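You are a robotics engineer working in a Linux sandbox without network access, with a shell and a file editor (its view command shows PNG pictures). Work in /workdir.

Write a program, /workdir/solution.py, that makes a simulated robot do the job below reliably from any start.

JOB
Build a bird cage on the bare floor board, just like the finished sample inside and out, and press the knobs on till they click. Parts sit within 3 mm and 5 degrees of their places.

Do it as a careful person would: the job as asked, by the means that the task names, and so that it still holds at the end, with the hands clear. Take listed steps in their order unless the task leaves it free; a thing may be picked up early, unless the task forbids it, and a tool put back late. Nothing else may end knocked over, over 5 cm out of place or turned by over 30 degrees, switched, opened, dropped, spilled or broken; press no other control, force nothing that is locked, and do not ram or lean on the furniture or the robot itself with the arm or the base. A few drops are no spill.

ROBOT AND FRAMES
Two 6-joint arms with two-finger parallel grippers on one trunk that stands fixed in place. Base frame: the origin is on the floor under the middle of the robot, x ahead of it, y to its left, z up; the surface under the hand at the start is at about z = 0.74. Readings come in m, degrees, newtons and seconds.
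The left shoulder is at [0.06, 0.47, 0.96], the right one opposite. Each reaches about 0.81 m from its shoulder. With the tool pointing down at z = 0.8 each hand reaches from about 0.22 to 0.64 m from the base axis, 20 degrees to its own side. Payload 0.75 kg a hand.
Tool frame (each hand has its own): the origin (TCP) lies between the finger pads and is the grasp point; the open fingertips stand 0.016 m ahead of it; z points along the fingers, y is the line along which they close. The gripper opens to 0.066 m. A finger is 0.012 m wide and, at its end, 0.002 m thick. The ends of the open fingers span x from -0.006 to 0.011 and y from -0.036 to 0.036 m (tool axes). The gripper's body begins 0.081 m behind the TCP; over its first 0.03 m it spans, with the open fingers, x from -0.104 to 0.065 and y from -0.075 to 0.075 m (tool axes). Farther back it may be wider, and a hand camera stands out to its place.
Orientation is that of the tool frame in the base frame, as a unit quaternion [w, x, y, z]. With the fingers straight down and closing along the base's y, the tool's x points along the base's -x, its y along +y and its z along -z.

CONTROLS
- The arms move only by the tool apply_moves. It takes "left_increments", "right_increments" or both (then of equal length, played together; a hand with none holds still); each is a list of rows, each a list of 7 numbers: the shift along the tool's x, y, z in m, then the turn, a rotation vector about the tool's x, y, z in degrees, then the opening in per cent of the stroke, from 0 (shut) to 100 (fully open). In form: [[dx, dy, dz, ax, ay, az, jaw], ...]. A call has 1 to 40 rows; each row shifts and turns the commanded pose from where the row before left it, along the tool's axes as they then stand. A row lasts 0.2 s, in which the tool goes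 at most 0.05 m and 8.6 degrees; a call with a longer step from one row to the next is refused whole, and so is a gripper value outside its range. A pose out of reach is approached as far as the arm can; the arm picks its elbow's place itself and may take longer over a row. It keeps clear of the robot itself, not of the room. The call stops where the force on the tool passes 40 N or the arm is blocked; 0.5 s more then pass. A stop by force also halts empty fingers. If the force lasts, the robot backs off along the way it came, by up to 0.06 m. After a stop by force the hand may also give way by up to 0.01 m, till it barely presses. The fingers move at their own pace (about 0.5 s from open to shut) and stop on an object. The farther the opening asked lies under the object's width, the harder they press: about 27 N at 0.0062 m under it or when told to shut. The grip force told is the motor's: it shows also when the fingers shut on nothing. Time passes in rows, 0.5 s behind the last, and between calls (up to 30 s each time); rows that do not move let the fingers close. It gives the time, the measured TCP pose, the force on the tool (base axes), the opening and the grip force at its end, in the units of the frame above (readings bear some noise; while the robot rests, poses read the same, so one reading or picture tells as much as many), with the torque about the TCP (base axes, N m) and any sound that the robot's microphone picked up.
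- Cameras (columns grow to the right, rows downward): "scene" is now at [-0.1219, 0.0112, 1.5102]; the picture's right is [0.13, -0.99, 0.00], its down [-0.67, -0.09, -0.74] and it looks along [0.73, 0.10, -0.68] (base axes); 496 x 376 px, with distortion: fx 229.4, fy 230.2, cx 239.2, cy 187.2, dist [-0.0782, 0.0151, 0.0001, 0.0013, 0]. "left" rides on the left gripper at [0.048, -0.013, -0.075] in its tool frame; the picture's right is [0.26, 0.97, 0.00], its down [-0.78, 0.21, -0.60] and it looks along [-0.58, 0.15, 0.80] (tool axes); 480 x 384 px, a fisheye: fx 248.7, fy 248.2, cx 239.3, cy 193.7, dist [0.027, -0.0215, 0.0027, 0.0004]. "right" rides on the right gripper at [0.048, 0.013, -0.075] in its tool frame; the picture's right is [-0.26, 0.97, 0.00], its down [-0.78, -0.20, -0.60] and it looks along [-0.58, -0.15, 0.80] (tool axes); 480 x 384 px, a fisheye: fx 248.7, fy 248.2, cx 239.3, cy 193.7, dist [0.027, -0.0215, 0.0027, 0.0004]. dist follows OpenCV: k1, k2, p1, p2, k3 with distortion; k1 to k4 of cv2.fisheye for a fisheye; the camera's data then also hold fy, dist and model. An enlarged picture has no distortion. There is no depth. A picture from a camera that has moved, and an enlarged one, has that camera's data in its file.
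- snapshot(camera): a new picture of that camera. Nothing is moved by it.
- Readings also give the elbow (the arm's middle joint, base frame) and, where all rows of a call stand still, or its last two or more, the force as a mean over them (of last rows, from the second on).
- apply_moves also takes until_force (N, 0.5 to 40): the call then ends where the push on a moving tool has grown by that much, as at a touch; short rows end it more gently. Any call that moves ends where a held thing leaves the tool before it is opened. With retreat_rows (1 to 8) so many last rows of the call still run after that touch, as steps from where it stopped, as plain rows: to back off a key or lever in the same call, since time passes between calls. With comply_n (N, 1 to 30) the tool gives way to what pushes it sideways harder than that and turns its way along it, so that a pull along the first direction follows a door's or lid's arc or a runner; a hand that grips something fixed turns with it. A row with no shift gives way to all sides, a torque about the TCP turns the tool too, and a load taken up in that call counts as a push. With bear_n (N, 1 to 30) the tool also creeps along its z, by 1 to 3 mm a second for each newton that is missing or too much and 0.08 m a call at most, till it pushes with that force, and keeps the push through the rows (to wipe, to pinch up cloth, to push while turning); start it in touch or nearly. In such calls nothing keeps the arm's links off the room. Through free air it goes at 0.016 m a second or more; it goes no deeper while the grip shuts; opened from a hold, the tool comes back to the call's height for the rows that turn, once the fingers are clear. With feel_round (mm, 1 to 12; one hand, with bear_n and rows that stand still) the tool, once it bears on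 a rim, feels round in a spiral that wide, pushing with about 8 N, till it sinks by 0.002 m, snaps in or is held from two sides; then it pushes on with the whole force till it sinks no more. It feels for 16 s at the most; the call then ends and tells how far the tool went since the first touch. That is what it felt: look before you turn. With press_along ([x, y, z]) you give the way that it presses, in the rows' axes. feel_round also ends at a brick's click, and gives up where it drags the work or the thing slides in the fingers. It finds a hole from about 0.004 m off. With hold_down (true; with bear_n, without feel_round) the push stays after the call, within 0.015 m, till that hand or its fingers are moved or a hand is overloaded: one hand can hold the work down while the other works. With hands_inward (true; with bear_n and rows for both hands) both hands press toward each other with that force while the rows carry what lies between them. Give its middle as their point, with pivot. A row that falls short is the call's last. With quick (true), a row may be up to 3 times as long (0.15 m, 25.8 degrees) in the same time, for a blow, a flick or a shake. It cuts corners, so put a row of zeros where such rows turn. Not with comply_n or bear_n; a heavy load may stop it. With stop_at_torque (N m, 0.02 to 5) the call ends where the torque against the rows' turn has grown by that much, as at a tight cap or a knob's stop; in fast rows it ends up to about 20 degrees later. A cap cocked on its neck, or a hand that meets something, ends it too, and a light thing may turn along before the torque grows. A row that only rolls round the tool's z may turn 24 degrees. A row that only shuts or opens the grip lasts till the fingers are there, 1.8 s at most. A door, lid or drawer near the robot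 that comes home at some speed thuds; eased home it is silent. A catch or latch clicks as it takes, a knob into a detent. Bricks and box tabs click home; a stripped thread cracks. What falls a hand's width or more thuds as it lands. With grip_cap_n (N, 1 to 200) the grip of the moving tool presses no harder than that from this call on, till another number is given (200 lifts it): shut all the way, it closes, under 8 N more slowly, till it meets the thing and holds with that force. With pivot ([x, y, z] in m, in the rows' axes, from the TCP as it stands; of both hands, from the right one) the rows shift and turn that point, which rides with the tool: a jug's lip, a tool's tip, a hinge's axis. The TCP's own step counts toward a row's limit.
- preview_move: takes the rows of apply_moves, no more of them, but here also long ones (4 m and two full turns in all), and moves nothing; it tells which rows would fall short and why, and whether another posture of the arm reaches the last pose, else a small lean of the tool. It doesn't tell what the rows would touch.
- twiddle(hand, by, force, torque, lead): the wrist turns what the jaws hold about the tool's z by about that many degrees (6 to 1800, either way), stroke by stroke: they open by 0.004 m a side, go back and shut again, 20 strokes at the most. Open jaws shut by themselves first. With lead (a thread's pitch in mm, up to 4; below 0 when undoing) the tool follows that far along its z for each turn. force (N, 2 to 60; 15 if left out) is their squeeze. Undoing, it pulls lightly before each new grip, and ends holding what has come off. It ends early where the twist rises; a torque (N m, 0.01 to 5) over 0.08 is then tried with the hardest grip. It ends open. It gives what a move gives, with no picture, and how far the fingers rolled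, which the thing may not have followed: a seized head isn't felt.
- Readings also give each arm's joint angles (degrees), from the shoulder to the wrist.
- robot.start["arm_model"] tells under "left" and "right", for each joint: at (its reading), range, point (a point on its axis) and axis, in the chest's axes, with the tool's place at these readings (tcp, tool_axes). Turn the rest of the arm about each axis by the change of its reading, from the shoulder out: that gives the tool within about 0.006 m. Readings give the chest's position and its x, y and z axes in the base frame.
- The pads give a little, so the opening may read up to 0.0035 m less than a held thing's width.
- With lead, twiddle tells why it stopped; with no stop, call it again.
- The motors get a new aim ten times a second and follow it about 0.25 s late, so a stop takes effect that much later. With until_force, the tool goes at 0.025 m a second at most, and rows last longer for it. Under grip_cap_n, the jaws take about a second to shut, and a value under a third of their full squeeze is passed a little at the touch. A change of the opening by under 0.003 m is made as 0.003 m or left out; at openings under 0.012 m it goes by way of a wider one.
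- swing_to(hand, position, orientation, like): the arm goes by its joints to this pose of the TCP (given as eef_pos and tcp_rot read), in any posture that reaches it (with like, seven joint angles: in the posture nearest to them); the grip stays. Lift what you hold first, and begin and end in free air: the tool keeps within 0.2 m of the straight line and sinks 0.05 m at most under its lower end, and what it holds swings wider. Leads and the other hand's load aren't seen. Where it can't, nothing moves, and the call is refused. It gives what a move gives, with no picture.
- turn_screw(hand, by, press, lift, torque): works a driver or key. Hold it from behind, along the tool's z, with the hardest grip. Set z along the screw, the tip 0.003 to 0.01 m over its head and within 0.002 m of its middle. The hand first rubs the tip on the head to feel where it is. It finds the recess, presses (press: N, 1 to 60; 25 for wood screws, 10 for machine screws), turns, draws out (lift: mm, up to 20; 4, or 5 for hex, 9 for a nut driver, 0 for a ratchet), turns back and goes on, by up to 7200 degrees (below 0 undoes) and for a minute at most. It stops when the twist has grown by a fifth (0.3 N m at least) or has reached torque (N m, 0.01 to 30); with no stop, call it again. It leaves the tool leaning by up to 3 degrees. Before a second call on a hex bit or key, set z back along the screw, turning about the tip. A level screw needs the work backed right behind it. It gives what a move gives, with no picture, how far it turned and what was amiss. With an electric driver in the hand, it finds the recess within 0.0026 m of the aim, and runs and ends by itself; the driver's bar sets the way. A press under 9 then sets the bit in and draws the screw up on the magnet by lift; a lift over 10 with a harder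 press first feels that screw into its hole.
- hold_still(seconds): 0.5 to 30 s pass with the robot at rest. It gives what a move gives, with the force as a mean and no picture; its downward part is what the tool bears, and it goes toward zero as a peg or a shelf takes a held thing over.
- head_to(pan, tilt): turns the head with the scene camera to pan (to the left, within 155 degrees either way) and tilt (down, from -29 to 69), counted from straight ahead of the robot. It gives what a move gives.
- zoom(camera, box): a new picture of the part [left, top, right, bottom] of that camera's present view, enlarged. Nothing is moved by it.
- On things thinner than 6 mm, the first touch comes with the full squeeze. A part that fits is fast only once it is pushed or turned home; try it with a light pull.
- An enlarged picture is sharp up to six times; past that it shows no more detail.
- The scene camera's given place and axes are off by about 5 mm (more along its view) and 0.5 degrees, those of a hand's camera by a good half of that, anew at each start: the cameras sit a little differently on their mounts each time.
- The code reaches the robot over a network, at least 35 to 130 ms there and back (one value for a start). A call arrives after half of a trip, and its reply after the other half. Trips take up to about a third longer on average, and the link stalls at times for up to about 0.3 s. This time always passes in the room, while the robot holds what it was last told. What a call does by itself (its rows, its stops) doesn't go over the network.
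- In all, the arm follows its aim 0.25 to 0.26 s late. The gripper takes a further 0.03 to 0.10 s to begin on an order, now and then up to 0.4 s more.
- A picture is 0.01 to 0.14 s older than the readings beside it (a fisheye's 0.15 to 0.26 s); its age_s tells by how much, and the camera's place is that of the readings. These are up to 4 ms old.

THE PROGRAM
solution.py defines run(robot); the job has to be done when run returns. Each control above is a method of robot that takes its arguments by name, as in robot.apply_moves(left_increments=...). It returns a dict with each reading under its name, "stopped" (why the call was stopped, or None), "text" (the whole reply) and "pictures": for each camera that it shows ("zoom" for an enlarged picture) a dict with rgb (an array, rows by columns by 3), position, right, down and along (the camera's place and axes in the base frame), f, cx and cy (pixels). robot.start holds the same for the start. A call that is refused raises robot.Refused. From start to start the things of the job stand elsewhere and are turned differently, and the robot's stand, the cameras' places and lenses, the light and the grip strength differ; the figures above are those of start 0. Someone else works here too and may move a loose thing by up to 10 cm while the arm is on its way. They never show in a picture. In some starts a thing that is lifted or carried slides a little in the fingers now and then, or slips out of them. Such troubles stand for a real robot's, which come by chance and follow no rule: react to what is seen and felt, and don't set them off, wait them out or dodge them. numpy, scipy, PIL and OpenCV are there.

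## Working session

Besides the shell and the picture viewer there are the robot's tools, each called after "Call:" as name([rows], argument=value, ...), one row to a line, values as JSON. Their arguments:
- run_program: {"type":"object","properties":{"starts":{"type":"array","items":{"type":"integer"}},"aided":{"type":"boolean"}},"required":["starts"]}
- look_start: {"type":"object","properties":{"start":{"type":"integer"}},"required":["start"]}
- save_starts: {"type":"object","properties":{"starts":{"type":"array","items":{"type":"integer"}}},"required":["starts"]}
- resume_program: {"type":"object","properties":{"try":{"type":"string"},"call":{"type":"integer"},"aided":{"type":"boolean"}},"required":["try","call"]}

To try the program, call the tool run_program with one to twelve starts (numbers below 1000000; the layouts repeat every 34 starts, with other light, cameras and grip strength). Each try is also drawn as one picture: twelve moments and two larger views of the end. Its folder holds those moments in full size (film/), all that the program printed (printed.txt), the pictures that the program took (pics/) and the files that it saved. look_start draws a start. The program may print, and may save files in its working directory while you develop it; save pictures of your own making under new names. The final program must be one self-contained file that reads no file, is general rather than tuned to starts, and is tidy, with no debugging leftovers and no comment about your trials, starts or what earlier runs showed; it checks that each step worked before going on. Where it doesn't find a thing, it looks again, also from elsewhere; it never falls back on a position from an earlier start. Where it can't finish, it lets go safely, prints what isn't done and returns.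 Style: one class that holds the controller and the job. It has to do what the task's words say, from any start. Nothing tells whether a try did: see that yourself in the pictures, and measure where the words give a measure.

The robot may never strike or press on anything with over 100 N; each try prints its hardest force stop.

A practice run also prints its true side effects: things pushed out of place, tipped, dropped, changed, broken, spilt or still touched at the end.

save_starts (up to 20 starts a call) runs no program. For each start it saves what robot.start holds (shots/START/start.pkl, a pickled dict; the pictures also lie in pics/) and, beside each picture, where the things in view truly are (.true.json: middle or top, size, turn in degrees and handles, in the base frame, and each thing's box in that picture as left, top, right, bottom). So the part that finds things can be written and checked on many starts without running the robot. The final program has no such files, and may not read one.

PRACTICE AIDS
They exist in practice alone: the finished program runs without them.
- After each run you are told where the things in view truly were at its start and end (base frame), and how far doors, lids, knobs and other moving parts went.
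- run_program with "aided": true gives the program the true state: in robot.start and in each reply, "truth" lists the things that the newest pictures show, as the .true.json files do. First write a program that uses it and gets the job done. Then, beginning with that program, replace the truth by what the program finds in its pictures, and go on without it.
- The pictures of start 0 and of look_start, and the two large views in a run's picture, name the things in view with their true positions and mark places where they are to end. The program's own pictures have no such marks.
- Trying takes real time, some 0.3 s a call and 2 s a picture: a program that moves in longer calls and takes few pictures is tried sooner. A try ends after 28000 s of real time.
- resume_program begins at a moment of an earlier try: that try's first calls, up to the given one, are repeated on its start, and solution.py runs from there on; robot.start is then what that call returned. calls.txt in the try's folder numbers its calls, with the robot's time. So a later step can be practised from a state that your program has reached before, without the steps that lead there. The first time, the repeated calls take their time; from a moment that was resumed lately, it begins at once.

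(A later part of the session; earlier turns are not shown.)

```bash
cd /workdir && md5sum solution.py final_047.py && ls src && wc -l src/* && ls runs | tail -30
```

```text
8f78dd017e9108eb7d1cd5aa88bc9e2f  solution.py
8f78dd017e9108eb7d1cd5aa88bc9e2f  final_047.py
a_geom.py
b_shapes.py
c_vision.py
d_arm.py
d_grips.py
e_move.py
f_look.py
g_plan.py
h_job.py
kin.py
run1.py
run2.py
run_dev.py
z_dev.py
   113 src/a_geom.py
   259 src/b_shapes.py
   370 src/c_vision.py
   109 src/d_arm.py
   110 src/d_grips.py
   320 src/e_move.py
   321 src/f_look.py
   329 src/g_plan.py
   556 src/h_job.py
   102 src/kin.py
    10 src/run1.py
     8 src/run2.py
    19 src/run_dev.py
   113 src/z_dev.py
  2739 total
043_start78
043_start79
043_start80
043_start81
044_start77
045_start78
046_start82
046_start83
046_start84
046_start85
046_start86
046_start87
046_start88
046_start89
046_start90
046_start91
046_start92
046_start93
047_start100
047_start101
047_start204
047_start205
047_start206
047_start207
047_start94
047_start95
047_start96
047_start97
047_start98
047_start99
```

```bash
cd /workdir && cat src/d_grips.py
```

```text
# ---------------------------------------------------------------- how each thing is held

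PINCH = np.array([0.0028, 0, 0.0055])  # the middle of the pads in the tool's frame
FINGERTIP = np.array([(-0.0012, 0, 0.0161), (0.0076, 0, 0.0161)])  # the corners of a fingertip
BACK_OFF = 0.045
ALL_ROUND = range(0, 360, 15)


def handling(kind, width, spare, points, azimuths, tilts, cost, uprights=(np.eye(4),), shallow=0, by_tips=False,
             squeeze=200, lift=30, hover=26, depth=0, drop=0):
    """A thing's grips: at points, closing across each azimuth, leaning by each tilt, and either way round.

    The middle of the pads comes to the point, or with by_tips the lower corner of the fingertips. In mm: the thing's
    width there, how much wider the jaws open, how much nearer to the fingertips than usual it is held, how far it is
    lifted when taken, how high over its place it is first held, how deep it goes in, and how far it slides home by its
    own weight.
    """
    tools, costs = [], []
    for point, upright, azimuth, tilt, roll in itertools.product(points, uprights, azimuths, tilts, (0, 180)):
        turn = about(2, azimuth) @ about(1, 180 - tilt) @ about(2, roll)
        middle = FINGERTIP[apply(turn, FINGERTIP)[:, 2].argmin()] if by_tips else PINCH + UP * shallow * MM
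        tools.append(pose(np.multiply(point, MM)) @ upright @ turn @ pose(-middle))
        costs.append(cost(point, azimuth, tilt) if tilt > 0 or roll == 0 else np.inf)
    tools, costs = np.array(tools), np.array(costs)
    own = SHAPES[kind].middles, SHAPES[kind].halves
    free = least_gaps(tools[:, None] @ SHAPES["hand"].middles, SHAPES["hand"].halves, own, table=False) > 0.006
    free &= np.isfinite(costs)
    return SimpleNamespace(width=width * MM, opening=(width + spare) * MM, squeeze=squeeze, depth=depth * MM,
                           lift=lift * MM, hover=hover * MM, drop=drop * MM, by_tips=by_tips, tools=tools[free],
                           costs=costs[free])


def leaning(best, leeway):
    return lambda point, azimuth, tilt: ((tilt - best) / leeway) ** 2


def perch_cost(point, azimuth, tilt):
    """The fingers straddle the perch's bar, or else reach in under it from the side."""
    under = point[2] < 50
    return (tilt / 90) ** 2 + 0.7 * under if azimuth % 180 or (under and tilt >= 45) else np.inf


def wall_handlings(kind, half, offsets):
    """A wall is held by its top rail, and let go in its grooves before it is home: held lower down, its corners would
    lever the posts over. Lying flat, it has to be taken by a stile, which is a weak grip."""
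    return {kind: handling(kind, 6, 18, [(x, 0, 141) for x in offsets], (0, 180), range(0, 71, 10),
                           lambda point, azimuth, tilt: (point[0] / 55) ** 2 + (tilt / 70) ** 2,
                           lift=46, hover=12, depth=POST_HEIGHT, drop=55),
            "lying " + kind: handling(kind, 12, 6, [(x, 0, z) for x in (6 - half, half - 6) for z in (52, 97)], (90, 270),
                                      range(0, 46, 15), lambda point, azimuth, tilt: 8 + (tilt / 30) ** 2,
                                      [about(0, a) @ shift(z=-1.6 * MM) for a in (90, -90)], by_tips=True)}


def hand_boxes(tools, width):
    """The boxes of a hand with its fingers so wide apart, for each pose of the tool."""
    parts = [(SHAPES["hand"], 0), (SHAPES["finger 1"], width / 2), (SHAPES["finger -1"], -width / 2)]
    return (tools[:, None] @ np.concatenate([shift(y=y) @ part.middles for part, y in parts]),
            np.concatenate([part.halves for part, _ in parts]))


def hand_gaps(grip, how, others, other_how):
    """The least gap between a hand at a grip and one at each of the other grips, as they open and back off in turn."""
    def states(tools, way):
        return [hand_boxes(tools @ shift(z=z), width) for z, width in
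                ((0, way.width), (0, way.opening), (-BACK_OFF / 3, way.opening))]

    ours, theirs = [heaped(*boxes) for boxes in states(grip[None], how)], states(others, other_how)
    return np.min([least_gaps(*theirs[j], ours[i], False, 0.02) for i, j in ((0, 0), (0, 1), (0, 2), (1, 0), (2, 0))], 0)


def cheapest(plans):
    return min(plans, key=lambda plan: plan.cost, default=SimpleNamespace(cost=np.inf))


HANDLING = {
    "perch": handling("perch", 11, 22, [(0, 0, 56), (0, 0, 28)], range(0, 360, 90), range(0, 91, 15), perch_cost,
                      lift=40, depth=TENON),
    "cup": handling("cup", 38, 22, [(0, 0, 26)], ALL_ROUND, range(0, 61, 15), leaning(0, 60), squeeze=10, depth=RECESS_DEPTH,
                    drop=2),
    "post": handling("post", 20, 16, [(0, 0, z) for z in (132, 105, 70)], range(0, 360, 90), range(15, 91, 15),
                     lambda point, azimuth, tilt: ((tilt - 40) / 80) ** 2 + 0.5 * (point[2] < 100), lift=40,
                     depth=TENON),
    "roof": handling("roof", 23, 24, [(0, 0, 27)], ALL_ROUND, range(0, 61, 15), leaning(0, 60), depth=PEG_TOP - POST_HEIGHT),
    "knob": handling("knob", 21, 20, [(0, 0, 13)], range(0, 360, 90), range(0, 121, 10), leaning(45, 80), shallow=5,
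                     hover=16, depth=16),
    **wall_handlings("short wall", 62, range(-40, 41, 20)),
    **wall_handlings("long wall", 102, range(-75, 76, 25)),
    **wall_handlings("door wall", 102, range(-75, 76, 25)),
    # A part that is only to be laid down elsewhere, or handed to the other arm, may be taken in more ways.
    "lying knob": handling("knob", 24.5, 23.5, [(0, 0, 13)], ALL_ROUND, range(0, 71, 14), uprights=[about(1, -90)], shallow=5,
                           cost=lambda point, azimuth, tilt: (tilt / 80) ** 2 + abs(wrap(azimuth, 180)) / 60),
    "upturned knob": handling("knob", 21, 20, [(0, 0, 13)], range(0, 360, 45), range(120, 181, 15), leaning(150, 80), shallow=5),
    "lying cup": handling("cup", 38, 12, [(0, 0, 8)], ALL_ROUND, range(45, 181, 15), leaning(150, 90), shallow=4, squeeze=10),
    "lying post": handling("post", 20, 16, [(0, 0, z) for z in (25, 75, 125)], range(0, 360, 90), range(30, 151, 15),
                           leaning(90, 80), shallow=5),
    "lying perch": handling("perch", 11, 18, [(0, 0, 24)], (0, 180), range(45, 151, 15), leaning(90, 80), shallow=6),
    "pressed knob": handling("knob", 6, 0, [(0, 0, KNOB_LENGTH - 0.5)], ALL_ROUND, range(8, 70, 10), leaning(15, 40),
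                             by_tips=True, lift=5),
    # The board is dragged by the strip beside the cup's recess; fingers that spread in the recess can't turn it.
    "board": handling("board", 55, 10, [(97.5, 0, 0)], (90, 270), range(0, 51, 10), leaning(0, 40), shallow=2.5),
    "hooked board": handling("board", 30, -24, [(*RECESS, -3)], ALL_ROUND, range(0, 46, 15), leaning(0, 35), shallow=6),
    "wall rack": handling("wall rack", 16, 20, [(x, y, 16) for x in (-45, 45) for y in (-115, -70, -35, 0)], (90, 270),
                          range(0, 61, 15), leaning(15, 60))}
STAGES = (("cup",), ("post", "perch"), ("short wall", "door wall", "long wall"), ("roof",), ("knob",))


def handlings(kind):
    return [HANDLING[name] for name in (kind, "lying " + kind, "upturned " + kind) if name in HANDLING]
```

```bash
cd /workdir && cat src/h_job.py
```

```text
    # ------------------------------------------------------------ taking and putting down

    def confirm(self, thing):
        """Look at a thing that should be about where it is believed to be, and at what it stands with."""
        for arm in self.arms:
            if arm.held is thing:
                return self.sight(arm, [samples(thing)], 1, 5)
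        lead = thing.parent or thing
        group = [thing] + [other for other in self.group_of(lead) if other is not thing and other in self.things]
        rolls = lead.kind == "knob" and lies(lead)
        loosen(self.belief, lead, (1.5, 1.5, 0), (0, 0, 5 if rolls else 0.5))
        views = self.views_of(samples(thing), group if thing is lead else [thing], 0.03)
        if rolls:
            good = self.best_of([thing], spun(thing, world(thing), 45), views, (4, 4, 0), (0, 0, 15), 0.45)
        else:
            good = self.match(views, group).good
        if not good and thing in self.loose_and_small():
            self.forget(thing)
            self.find(thing, views[::-1])
            found = thing in self.things
            good = found and self.match(self.views_of(samples(thing), [thing], 0.03), [thing], fair_match(thing) + 0.15).good
            if not good and (found or self.setbacks):
                self.lose(thing)
        elif not good and thing is lead and thing.kind in RESTS:
            self.forget(thing)
        elif not good and (lead in (thing, self.board) or self.match(views, group[1:], 0.6).good):
            self.lose(thing)
        if not good:
            raise RuntimeError(f"the {thing.name} isn't where it was")
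        return self.tell_ends(thing, views)

    def tell_ends(self, part, views):
        """After a mishap, check which end of the cup is the open one: its outline is the same either way."""
        if part.kind == "cup" and self.setbacks:
            self.best_of([part], [world(part), world(part) @ shift(z=CUP_HEIGHT * MM) @ about(1, 180)], views, 0.5, 0.5, 0.2)

    def approach(self, plan):
        """Bring the open fingers to just before their grip."""
        if not self.other(plan.arm).held:
            self.park(self.other(plan.arm))
        plan.arm.opening = plan.how.opening
        self.set_jaws(plan.arm, plan.how.opening, plan.how.squeeze)
        self.travel(plan.arm, plan.take)

    def reach(self, plan):
        """Bring the fingers round a thing, after a last look at it."""
        arm, part = plan.arm, plan.part
        self.approach(plan)
        self.confirm(part)
        moved = difference(world(part) @ plan.grip, plan.start @ plan.grip)
        if length(moved[:3]) > 0.012 or length(moved[3:]) > 20 * DEG:
            raise RuntimeError(f"the {part.name} has moved")
        grip = world(part) @ plan.grip
        self.slide(arm, grip @ shift(z=-0.6 * BACK_OFF), grip)
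        if not self.settle(arm, grip, [PINCH], 0.0012) and length(difference(world(arm.tool), grip)[:3]) > 0.004:
            raise RuntimeError(f"the fingers don't get round the {part.name}")

    def settle(self, arm, tool, points, tolerance, tries=3):
        """Correct the arm until points of the tool's frame are where they would be with the tool at this pose."""
        for attempt in range(tries + 1):
            if np.abs((apply(world(arm.tool), points) - apply(tool, points)) * (1, 1, 0.5)).max() < tolerance:
                return True
            if attempt < tries:
                self.slide(arm, tool, pace=0.1)
        return False

    def take(self, plan):
        """Grip a part and lift it, or take it over from the other hand, unless it is held already."""
        arm, giver, part, how = plan.arm, self.other(plan.arm), plan.part, plan.how
        if arm.held is part:
            return
        self.reach(plan)
        if how.by_tips:
            self.slide(arm, shift(z=-0.006) @ world(arm.tool), pace=0.1, touching=True)  # down onto what it lies on
        self.set_jaws(arm, 0)
        if not -0.008 < arm.width - how.width < 0.007 or arm.width < 0.001:
            raise RuntimeError(f"the fingers missed the {part.name}")
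        attach(part, arm.tool)
        arm.held, arm.grip_width, arm.failures = part, arm.width, 0
        # The pads square the part up and centre it between them.
        off = difference(pose(-PINCH) @ part.local @ plan.grip @ pose(PINCH), np.eye(4)) * (1, 0, 1, 0, 1, 0)
        part.local = pose(PINCH + off[:3], rot(off[3:])) @ pose(-PINCH) @ inv(plan.grip)
        self.slacken(arm, 3, afresh=True)
        if giver.held is part:
            giver.held = None
            self.let_go(giver, giver.opening)
        else:
            self.slide(arm, shift(z=how.lift) @ world(arm.tool), pace=0.25, touching=True)
            self.withdraw(arm)

    def hand_over(self, plan):
        self.setbacks += 1  # a detour, which must not go on for ever
        self.take(plan)
        self.travel(plan.arm, plan.hover)
        self.take(plan.onward)
        self.park(plan.arm)

    def slacken(self, arm, scale, afresh=False):
        """Allow for the held part to have slid and turned between the pads."""
        T = world(arm.tool)
        loosen(self.belief, arm.held, scale * np.array((0.5, 0.15, 0.5)), scale * np.array((0.25, 0.8, 0.25)), T, afresh,
               apply(T, PINCH))

    def sight(self, arm, patches, slack, tries=1):
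        """See the held part anew together with the cage, round each patch of points.

        Of the ways in which it may have sunk and turned between the pads, at least so many are tried.
        """
        part, cage = arm.held, self.group_of(self.board)
        views = [view for points in patches for view in self.views_of(points, [part, *cage])]
        memory, best, score = remember(self.belief), None, 0
        down = unit(-world(arm.tool)[2, :3] * (1, 0, 1)) * MM
        for number, (sunk, turn, scale) in enumerate(((0, 0, slack), (0, 0, 5), (7, 0, 4), (14, 0, 4), (21, 0, 4), (0, 0, 12),
                                                      (0, 20, 10), (0, -20, 10), (0, 40, 10), (0, -40, 10))):
            if number >= tries and score > (1.7 if number < 5 else 1.4) * fair_match(part):
                break
            part.local = pose(PINCH + sunk * down) @ about(1, turn) @ pose(-PINCH) @ part.local
            self.slacken(arm, scale)
            if number:
                self.match(views, [part])
            result = self.match(views, [part, *cage])
            worth = result.match[part.name] - bool(number) * 0.7 / np.sqrt(result.count[part.name] + 9) - abs(turn) / 300
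            if result.good and worth > score:
                best, score, (hits, count) = remember(self.belief), worth, tally(result, cage)
            recall(self.belief, memory)
        if not best:
            raise RuntimeError(f"the {part.name} isn't seen in the fingers")
        if hits < 0.35 * count - 30:
            raise RuntimeError("the board isn't where it was")
        recall(self.belief, best)
        if tries > 1:
            self.tell_ends(part, views)

    @staticmethod
    def tool_for(arm, T):
        """The tool's pose that brings the held part to this one."""
        return T @ inv(arm.held.local)

    def let_go(self, arm, width):
        """Open the fingers a little and back off along them."""
        if arm.held:
            attach(arm.held, None)
            arm.held = None
        arm.opening = width
        self.set_jaws(arm, width)
        self.slide(arm, world(arm.tool) @ shift(z=-BACK_OFF), touching=True)

    def put_down(self, plan):
        goal = plan.goal @ plan.grip
        self.travel(plan.arm, plan.hover)
        self.slide(plan.arm, shift(z=0.008) @ goal, shift(z=0.0005) @ goal, pace=0.25, touching=True)
        self.let_go(plan.arm, plan.how.opening)

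    def shed(self, arm):
        """Lay down what a hand holds, any way up, so that it can be looked for and taken anew."""
        plan = self.plan_aside(arm.held, anyhow=True)
        if not np.isfinite(plan.cost):
            raise RuntimeError(f"there is no spot to lay the {arm.held.name} down")
        self.put_down(plan)
        self.lose(plan.part)

    def lay_aside(self, plan):
        part = plan.part
        self.take(plan)
        self.put_down(plan)
        put(part, at_rest(part, world(part)))
        loosen(self.belief, part, (3, 3, 0), (0, 0, 4), afresh=True)
        self.confirm(part)

    # ------------------------------------------------------------ dragging

    def pull(self, plan):
        """Drag the board or a rack along the plan's path."""
        arm, thing = plan.arm, plan.part
        self.reach(plan)
        hooked = plan.how.opening < plan.how.width
        self.set_jaws(arm, plan.how.width + 0.008 if hooked else 0)
        grip = inv(world(thing)) @ world(arm.tool)
        tools = shift(z=-0.009 * hooked) @ plan.path @ grip  # a hook has to bear down, or it rides out of the recess
        end = tools[-1]
        self.slide(arm, shift(z=-0.009 * hooked) @ world(arm.tool), *tools, pace=0.4, touching=True)
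        beyond = nudged(end, difference(end, world(arm.tool)) * (1, 1, 0, 0, 0, 1))  # the soft arm trails under the load
        if self.line(arm, beyond) is not None:
            self.slide(arm, beyond, pace=0.3, touching=True)
        self.slide(arm, world(arm.tool), touching=True)
        T, pivot = world(arm.tool) @ inv(grip), world(arm.tool)[:3, 3]
        put(thing, flat(*T[:2, 3], 0, heading(T[:, 0])) @ RESTS[thing.kind])
        self.let_go(arm, plan.how.opening)
        slips = pose(pivot) @ about(2, np.arange(-40, 41, 10)) @ pose(-pivot) @ world(thing)
        if not self.best_of(self.group_of(thing), slips, self.views_of(samples(thing), [thing], 0.04), (5, 5, 0), (0, 0, 4)):
            self.forget(thing)

    def drag(self, thing, how, goal):
        """Lay a thing that is in the way aside, or else pull the board or a rack toward a goal."""
        sweep = self.sweep(thing, goal, how)
        plan = cheapest(self.plan_aside(part, swept(thing, sweep.path)) for part in sweep.in_way)
        if np.isfinite(plan.cost):
            return self.lay_aside(plan)
        # What stays in the way gets shoved along, so it must not come near the table's edge.
        safe = np.cumprod(self.on_table(sweep.path, samples(thing, np.eye(4))) > 0.08) if sweep.in_way else 1
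        plan = self.plan_pull(thing, how, sweep.path[:None if np.all(safe) else max(safe.sum(), 2)])
        self.pulls += 1
        if not np.isfinite(plan.cost):
            raise RuntimeError(f"the {thing.name} can't be dragged within reach")
        self.pull(plan)
        for part in sweep.in_way:
            self.forget(part)
        return None

    def move_board(self):
        """Bring the board nearer to its site; if that takes many pulls, settle for a site with less turning."""
        if self.pulls in (5, 8, 11):
            self.site = self.building_site()
        nearer = pose(self.site[:3, 3], world(self.board)) if self.setbacks % 3 == 2 else self.pinch_site()
        if nearer is None:
            self.drag(self.board, HANDLING["board"], self.site)
        else:
            self.drag(self.board, HANDLING["hooked board"], nearer)

    # ------------------------------------------------------------ fitting the parts

    def watch(self, arm, points, depth):
        """Bring the other hand's camera to where it sees the points from the side, clear of the arm's way."""
        way = [swept(part, [shift(z=-depth) @ world(part) @ shift(z=z) for z in (0, -BACK_OFF)])
               for part in arm.body[-3:]]

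        def aslant(ways, _):
            return 2 * np.abs(ways[:, 0]) + 4 * np.abs(ways[:, 2] + 0.55)

        self.go_to_see(self.other(arm), points, preference=aslant, but=[arm.held, self.board],
                       keep_off=[np.concatenate(boxes) for boxes in zip(*way)])

    def beside_pegs(self, arm, plan):
        """Joint angles that hold a wall a little to one side of its place over the posts, clear of their pegs."""
        tools = [pose(0.022 * side * plan.goal[:3, 1]) @ self.links_at(arm, plan.hover)[6] for side in (1, -1)]
        joints = self.joints_for(arm, np.array(tools))[:, int(plan.hover[4] < 0)]
        return joints[np.nan_to_num(awkwardness(joints), nan=np.inf).argmin()]

    def home_of(self, part, seated):
        """A part's pose when it is seated so on the board; the roof and the knobs go where their pegs stand."""
        T = world(self.board) @ seated
        if part.kind in ("roof", "knob"):
            pegs = np.array([apply(world(post), UP * PEG_TOP * MM)[:2] for post in self.placed("post")])
            T[:2, 3] = pegs.mean(0) if part.kind == "roof" else pegs[length(pegs - T[:2, 3]).argmin()]
        return T

    def fit_part(self, plan):
        """Take a part and put it in its place on the board."""
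        arm, part, how = plan.arm, plan.part, plan.how
        seated = inv(world(self.board)) @ plan.goal
        self.take(plan)
        self.travel(arm, self.beside_pegs(arm, plan) if "wall" in part.kind else plan.hover)
        mouth = apply(shift(z=how.depth) @ world(self.board) @ seated, feet_of(part))
        self.watch(arm, mouth, how.hover + how.depth - how.drop)
        loosen(self.belief, self.board, (0.7, 0.7, 0), (0, 0, 0.3))
        self.sight(arm, [np.vstack([mouth, samples(part)])], 1, 5)
        slid = difference(inv(part.local), plan.grip)
        if length(slid[:3]) > 0.008 or length(slid[3:]) > 10 * DEG:
            raise RuntimeError(f"the {part.name} has slid in the fingers")
        if "wall" in part.kind:
            self.thread_wall(arm, seated)
        else:
            self.plug(arm, seated, how.depth, mouth)
            self.slide(arm, self.tool_for(arm, shift(z=how.drop) @ self.home_of(part, seated)), pace=0.2, touching=True)
        self.let_go(arm, how.width + 0.01)
        self.seat(part, self.board, self.home_of(part, seated))
        plan.place.part, self.setbacks = part, 0
        self.confirm(part)

    def plug(self, arm, seated, depth, mouth):
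        """Start the held part in its socket or on its pegs: try a short way, and look whether it has gone in."""
        part, feet = arm.held, feet_of(arm.held)

        def tool_at(height, aside=(0, 0)):
            return self.tool_for(arm, shift(*np.multiply(aside, MM), depth + height * MM) @ self.home_of(part, seated))

        def look(slack):
            self.sight(arm, [np.vstack([mouth, samples(part)])] + [mouth] * (part.kind in ("post", "perch")), slack)
            return apply(world(part), feet)[:, 2].max() - mouth[0, 2]

        for miss in ((0, 0), (0, 0), (1, 1), (-1, -1), (1, -1), (-1, 1), (0, 0)):
            self.slide(arm, tool_at(4, miss), pace=0.2)
            look(0.3)
            self.settle(arm, tool_at(3, miss), apply(part.local, feet), 0.0008)
            self.slide(arm, tool_at(-7, miss), pace=0.12, touching=True)
            loosen(self.belief, self.board, (0.3, 0.3, 0), (0, 0, 0.1))
            height = look(2)
            off = inv(world(self.board) @ seated) @ world(part) #DEV
            print("   plug off", round(height / MM, 1), off[:3, 3] / MM, rotvec(off) / DEG, "tool", difference(world(arm.tool), tool_at(-7))[:3] / MM)
            if height < -0.0035:
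                return
            self.slide(arm, shift(z=0.012) @ world(arm.tool), pace=0.2, touching=True)
        raise RuntimeError(f"the {part.name} doesn't go in")

    def thread_wall(self, arm, seated):
        """Bring the held wall into the grooves of its two posts, one corner after the other, and lower it level."""
        wall = arm.held
        half = wall.shape.halves[0, 0]
        feet = np.array([(-half, 0, 0), (half, 0, 0)])
        posts = [min(self.placed("post"), key=lambda post: length(post.local[:3, 3] - foot)) for foot in apply(seated, feet)]
        sides = [np.rint(post.local[:3, :3].T @ inward) for post, inward in zip(posts, (seated[:3, 0], -seated[:3, 0]))]

        def grooves():
            """The ends of the grooves' floors at the posts' tops, in the frame of the wall's place."""
            return np.array([apply(inv(seated) @ post.local, (GROOVE_FLOOR * side + UP * POST_HEIGHT) * MM)
                             for post, side in zip(posts, sides)])

        def tool_at(heights, along=0.0, across=(0, 0)):
            """In mm: the corners' heights over the posts, the shift along the wall, and each corner's shift across."""
            ends = mouths + MM * np.c_[(0, 0), across, heights]
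            way = unit(ends[1] - ends[0])
            side = unit(np.cross(UP, way))
            axes = np.array([way, side, np.cross(way, side)]).T
            return self.tool_for(arm, world(self.board) @ seated @ pose(ends.mean(0) + along * MM * way, axes))

        def look(slack, sway):
            """How far each corner stands clear of its groove's floor, aside from its middle, and above it (mm)."""
            for post in posts:
                loosen(self.belief, post, (0.1, 0.1, 0), (sway, sway, 0.3), world(post))
            self.sight(arm, [end + CUBE * 0.008 for end in apply(world(self.board) @ seated, grooves())], slack)
            offs = (apply(inv(world(self.board) @ seated) @ world(wall), feet) - grooves()) * [(1, 1, 1), (-1, 1, 1)] / MM
            print("   corners", offs.ravel(), "posts", (grooves() - mouths)[:, :2].ravel() / MM)
            return offs

        def lowered(depth, leeway):
            """Lower the wall, and look: a corner that has left its groove runs down the post and pushes it aside."""
            self.slide(arm, tool_at((-depth, -depth)), pace=0.1 + depth / 900, touching=True)
            if depth > 20:
                self.settle(arm, tool_at((-depth, -depth)), apply(wall.local, feet), 0.001, 2)
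            offs = look(1.5, 0.6 + depth / 100)
            return max(offs[:, 0].sum() - 2.7, np.abs(offs[:, 1]).max() - 1.6) < leeway and offs[:, 2].max() < 8 - depth

        mouths, entered = grooves(), 0
        self.slide(arm, tool_at((12, 12)), pace=0.15)
        for miss in (0, 0, 0, 0, 0.6, -0.6, 0, 1.2, -1.2, 0.6, -0.6, 0, 0):
            heights, along, across = (((3, 11), 1.3, (miss, 0)), ((-5, 3), -0.9, (0, miss)))[entered]
            self.slide(arm, tool_at(heights, along, across), pace=0.1, touching=bool(entered))
            look(0.3, 0.3)
            mouths[entered:] = grooves()[entered:]
            self.settle(arm, tool_at(heights, along, across), apply(wall.local, feet[[entered]]), 0.0006, 4)
            self.slide(arm, tool_at(np.subtract(heights, 8), along, across), pace=0.08, touching=True)
            entered = int(np.sum(np.cumprod(look(1.5, 0.6)[:, 2] < -2)))
            if entered == 2:
                if lowered(18, 0.6):
                    if lowered(55, 1.8) and (lowered(95, 0.8) or lowered(95, 2.8)):
                        return
                    break
                self.slide(arm, tool_at((6, 6)), pace=0.15, touching=True)
                entered = 0
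        raise RuntimeError(f"the {wall.name} doesn't go into its grooves")

    def begun(self):
        return any(place.part for place in self.places)

    def placed(self, kind):
        return [place.part for place in self.places if place.kind == kind and place.part]

    def press(self, place):
        """Push on a knob with the fingertips, harder each time, until it is heard to click."""
        knob, how, clicks = place.part, HANDLING["pressed knob"], self.clicks
        place.tries += 1
        plan = self.plan(knob, how, self.offers(knob, how), world(knob)[None], how.lift)
        if not np.isfinite(plan.cost):
            raise RuntimeError(f"no hand gets at the {knob.name} to press it")
        arm = plan.arm
        self.approach(plan)
        self.confirm(knob)
        top = world(knob) @ plan.grip
        self.slide(arm, shift(z=0.004) @ top)
        self.settle(arm, shift(z=0.003) @ top, [PINCH], 0.0008)
        self.slide(arm, shift(z=-0.001) @ top, pace=0.08, touching=True)
        for force in (22, 29, 36):
            if self.clicks > clicks or self.slide(arm, shift(z=-0.003) @ top, pace=0.02, force=-force * UP, touching=True):
                break
            print("   press", force, difference(world(arm.tool), top)[:3] / MM, self.last[arm.name + "_force"])
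        place.fast = self.clicks > clicks
        self.slide(arm, shift(z=0.006) @ top, pace=0.05, touching=True)
        self.let_go(arm, how.opening)

    def lean_of(self, place):
        """The upright pose of the post in this place, and how far its peg is seen to stand off from there."""
        post, cage = place.part, self.group_of(self.board)
        upright = min(self.goals(place, world(self.board)), key=lambda T: length(difference(T, world(post))[3:]))
        around = apply(upright, (CUBE * (20, 20, 50) + UP * (POST_HEIGHT - 20)) * MM)
        leans = [upright @ about(2, way) @ shift(x=0.01) @ about(1, angle) @ shift(x=-0.01) @ about(2, -way)
                 for angle in (0, 3, 6, 9, 13) for way in np.linspace(0, 360, 2 * angle + 1, endpoint=False)]
        for closely in (False, True):  # a lean along the head's line of sight is easily mistaken
            if closely:
                self.look_closely(around, 0.2, [post])
            views = self.views_of(around, cage)
            if closely:
                self.match(views, [thing for thing in cage if thing is not post])
            seen = (self.best_of([post], [upright], views, 0.3, (0.6, 0.6, 2), 0.74)
                    or self.best_of([post], leans, views, 0.5, (1.2, 1.2, 2), lead_by=12))
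            off = apply(inv(upright) @ world(post), UP * PEG_TOP * MM)[:2]
            self.park_both()
            if seen and (closely or length(off) < 0.0025):
                return upright, off
        self.lose(post)
        raise RuntimeError(f"the {post.name} isn't seen in its place")

    def leaning_post(self):
        """A plan to take a post that has jammed askew by its peg and stand it up; None if all stand upright."""
        self.park_both()
        self.confirm(self.board)
        leans = [(place, *self.lean_of(place)) for place in self.places if place.kind == "post"]
        print("   leans", np.array([lean[2] for lean in leans]).ravel() / MM)
        for place, upright, off in sorted(leans, key=lambda lean: (lean[0].tries, -length(lean[2]))):
            if length(off) > 0.0025 and place.tries < 4:
                how = handling("post", 8, 20, [(0, 0, PEG_TOP - 8)], heading(off) + np.array((-120, -90, -60, 60, 90, 120)),
                               range(0, 76, 15), leaning(20, 80), lift=5)
                plan = self.plan(place.part, how, self.offers(place.part, how), upright[None], how.lift)
                if np.isfinite(plan.cost):
                    place.tries += 1
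                    loosen(self.belief, place.part, 0.3, (0.7, 0.7, 1), upright)
                    return plan
        return None

    def straighten(self, plan):
        arm, post = plan.arm, plan.part
        self.reach(plan)
        self.set_jaws(arm, 0)
        if not 0.003 < arm.width < 0.011:
            raise RuntimeError(f"the fingers missed the peg of the {post.name}")
        self.slide(arm, plan.goal @ inv(world(post)) @ world(arm.tool), pace=0.12, touching=True)
        self.seat(post, self.board, plan.goal)
        self.let_go(arm, plan.how.opening)

    # ------------------------------------------------------------ the job

    def next_step(self):
        """Do the next thing that is to be done."""
        held = [arm.held for arm in self.arms if arm.held]
        if self.board not in self.things:
            raise RuntimeError("the board isn't found")
        for arm in self.arms:
            if len(arm.visited) < 4:
                return self.calibrate(arm)
            if arm.held and arm.failures >= (2 if arm.held.kind in ("knob", "cup") else 4):
                arm.failures -= 1
                return self.shed(arm)
        if self.site is None:
            self.search()
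            self.site = self.building_site()
            for rack in self.racks:
                rack.home = world(rack).copy()
        if not self.begun() and not held:
            if self.displacement(world(self.board), self.site) > 0.3 + 0.06 * self.pulls:
                return self.move_board()
            plan = self.plan_clearing()
            if plan:
                return self.lay_aside(plan)
        for rack in self.racks:
            emptied = all(part.parent is self.board for part in self.parts if part.rack is rack)
            if emptied and rack.kind in HANDLING and self.displacement(world(rack), rack.home) > 1.2 and not held:
                return self.drag(rack, HANDLING[rack.kind], rack.home)
        for place in self.places:
            if place.part and not place.fast and place.tries < 3 and not held:
                return self.press(place)
        places = next(filter(None, ([place for place in self.places if place.kind in stage and not place.part]
                                    for stage in STAGES)))
        parts = [part for part in self.parts if part in self.things and part.parent is not self.board
                 and any(place.kind == part.kind for place in places)]
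        parts = [part for part in parts if part in held] or parts
        if "wall" in places[0].kind or places[0].kind == "roof":
            # A part that has stuck on its way in may be what holds the posts askew.
            stuck = [part for part in parts if part.parent is None and any(place for _, place in self.seats_near(part))]
            plan = cheapest(plan for part in stuck for plan in self.plans_for(part, places))
            if np.isfinite(plan.cost):
                return self.take(plan)
            plan = self.leaning_post()
            if plan:
                return self.straighten(plan)
        if not parts:
            self.gather()
            self.search()
            raise RuntimeError(f"no {places[0].kind} was at hand")
        plan = self.first_of([part for part in parts if part.parent is None] or parts, places)
        if plan.cost > 3 and plan.part.kind in RESTS:
            aside = self.plan_aside(plan.part)
            if aside.cost < plan.cost + 1:
                with self.supposing([(plan.part, at_rest(plan.part, aside.goal))]):
                    later = cheapest(self.plans_for(plan.part, places)).cost
                if later + 2 < plan.cost or (plan.cost > 12 and plan.part.kind == "knob" and not lies(plan.part)):
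                    return self.lay_aside(aside)
        if plan.cost > 6 and all(part is plan.part for part in held):
            passing = self.plan_handover(plan.part, [place for place in places if place.kind == plan.part.kind])
            rack = plan.part.parent
            if min(plan.cost, passing.cost) > 8 and rack and rack.kind in HANDLING:
                nearer = self.rack_site(plan.part)
                if nearer is not None:
                    return self.drag(rack, HANDLING[rack.kind], nearer)
            if passing.cost + 3 < plan.cost:
                return self.hand_over(passing)
        if not np.isfinite(plan.cost):
            if plan.part.parent is None:
                self.lose(plan.part)
            raise RuntimeError(f"the {plan.part.name} can't be brought to its place")
        return self.fit_part(plan)

    def withdraw(self, arm):
        """Lift what a hand holds out of where it sticks, or else open the fingers and back them off."""
        if arm.held:
            part, rise = arm.held, self.way_out(arm.held)
            if rise and self.line(arm, shift(z=rise) @ world(arm.tool)) is None:
                self.let_go(arm, arm.opening)
                self.lose(part)
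                raise RuntimeError(f"the {part.name} can't be lifted out with this grip")
            if rise:
                self.slide(arm, shift(z=rise) @ world(arm.tool), pace=0.2, touching=True)
        elif self.gaps(arm, arm.joints[None], self.obstacles(arm))[0] < 0.008 or arm.jaw == 0:
            self.let_go(arm, arm.opening)

    def attempt(self, step, *arguments):
        """Run a step, and tell whether it worked."""
        try:
            step(*arguments)
        except (RuntimeError, ValueError, IndexError, self.robot.Refused) as trouble:
            print(trouble)
            return False
        return True

    def recover(self):
        """Get the hands clear after a step has failed."""
        self.setbacks += 1
        for arm in self.arms:
            arm.failures += 1
            self.attempt(self.withdraw, arm)
            if not arm.held:
                self.attempt(self.park, arm)

    def retire(self, arm):
        """Lay down what a hand still holds, and take the arm away."""
        if arm.held:
            self.shed(arm)
        self.park(arm)

    def finished(self):
        return all(place.part and (place.fast or place.tries >= 3) for place in self.places)

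    def build(self):
        """Go on step by step until the cage stands or nothing helps any more, and tell how it has ended."""
        for _ in range(90):
            if self.setbacks > 10 or self.finished():
                break
            if not (self.attempt(self.review) and (self.finished() or self.attempt(self.next_step))):
                self.recover()
        for arm in self.arms:
            if not self.attempt(self.retire, arm):
                self.attempt(self.withdraw, arm)
                self.attempt(self.retire, arm)
        undone = [f"a {place.kind} isn't in its place" if not place.part else f"the {place.part.name} hasn't clicked"
                  for place in self.places if not (place.part and place.fast)]
        print("Not done: " + "; ".join(undone) if undone else "The cage is built.")
```

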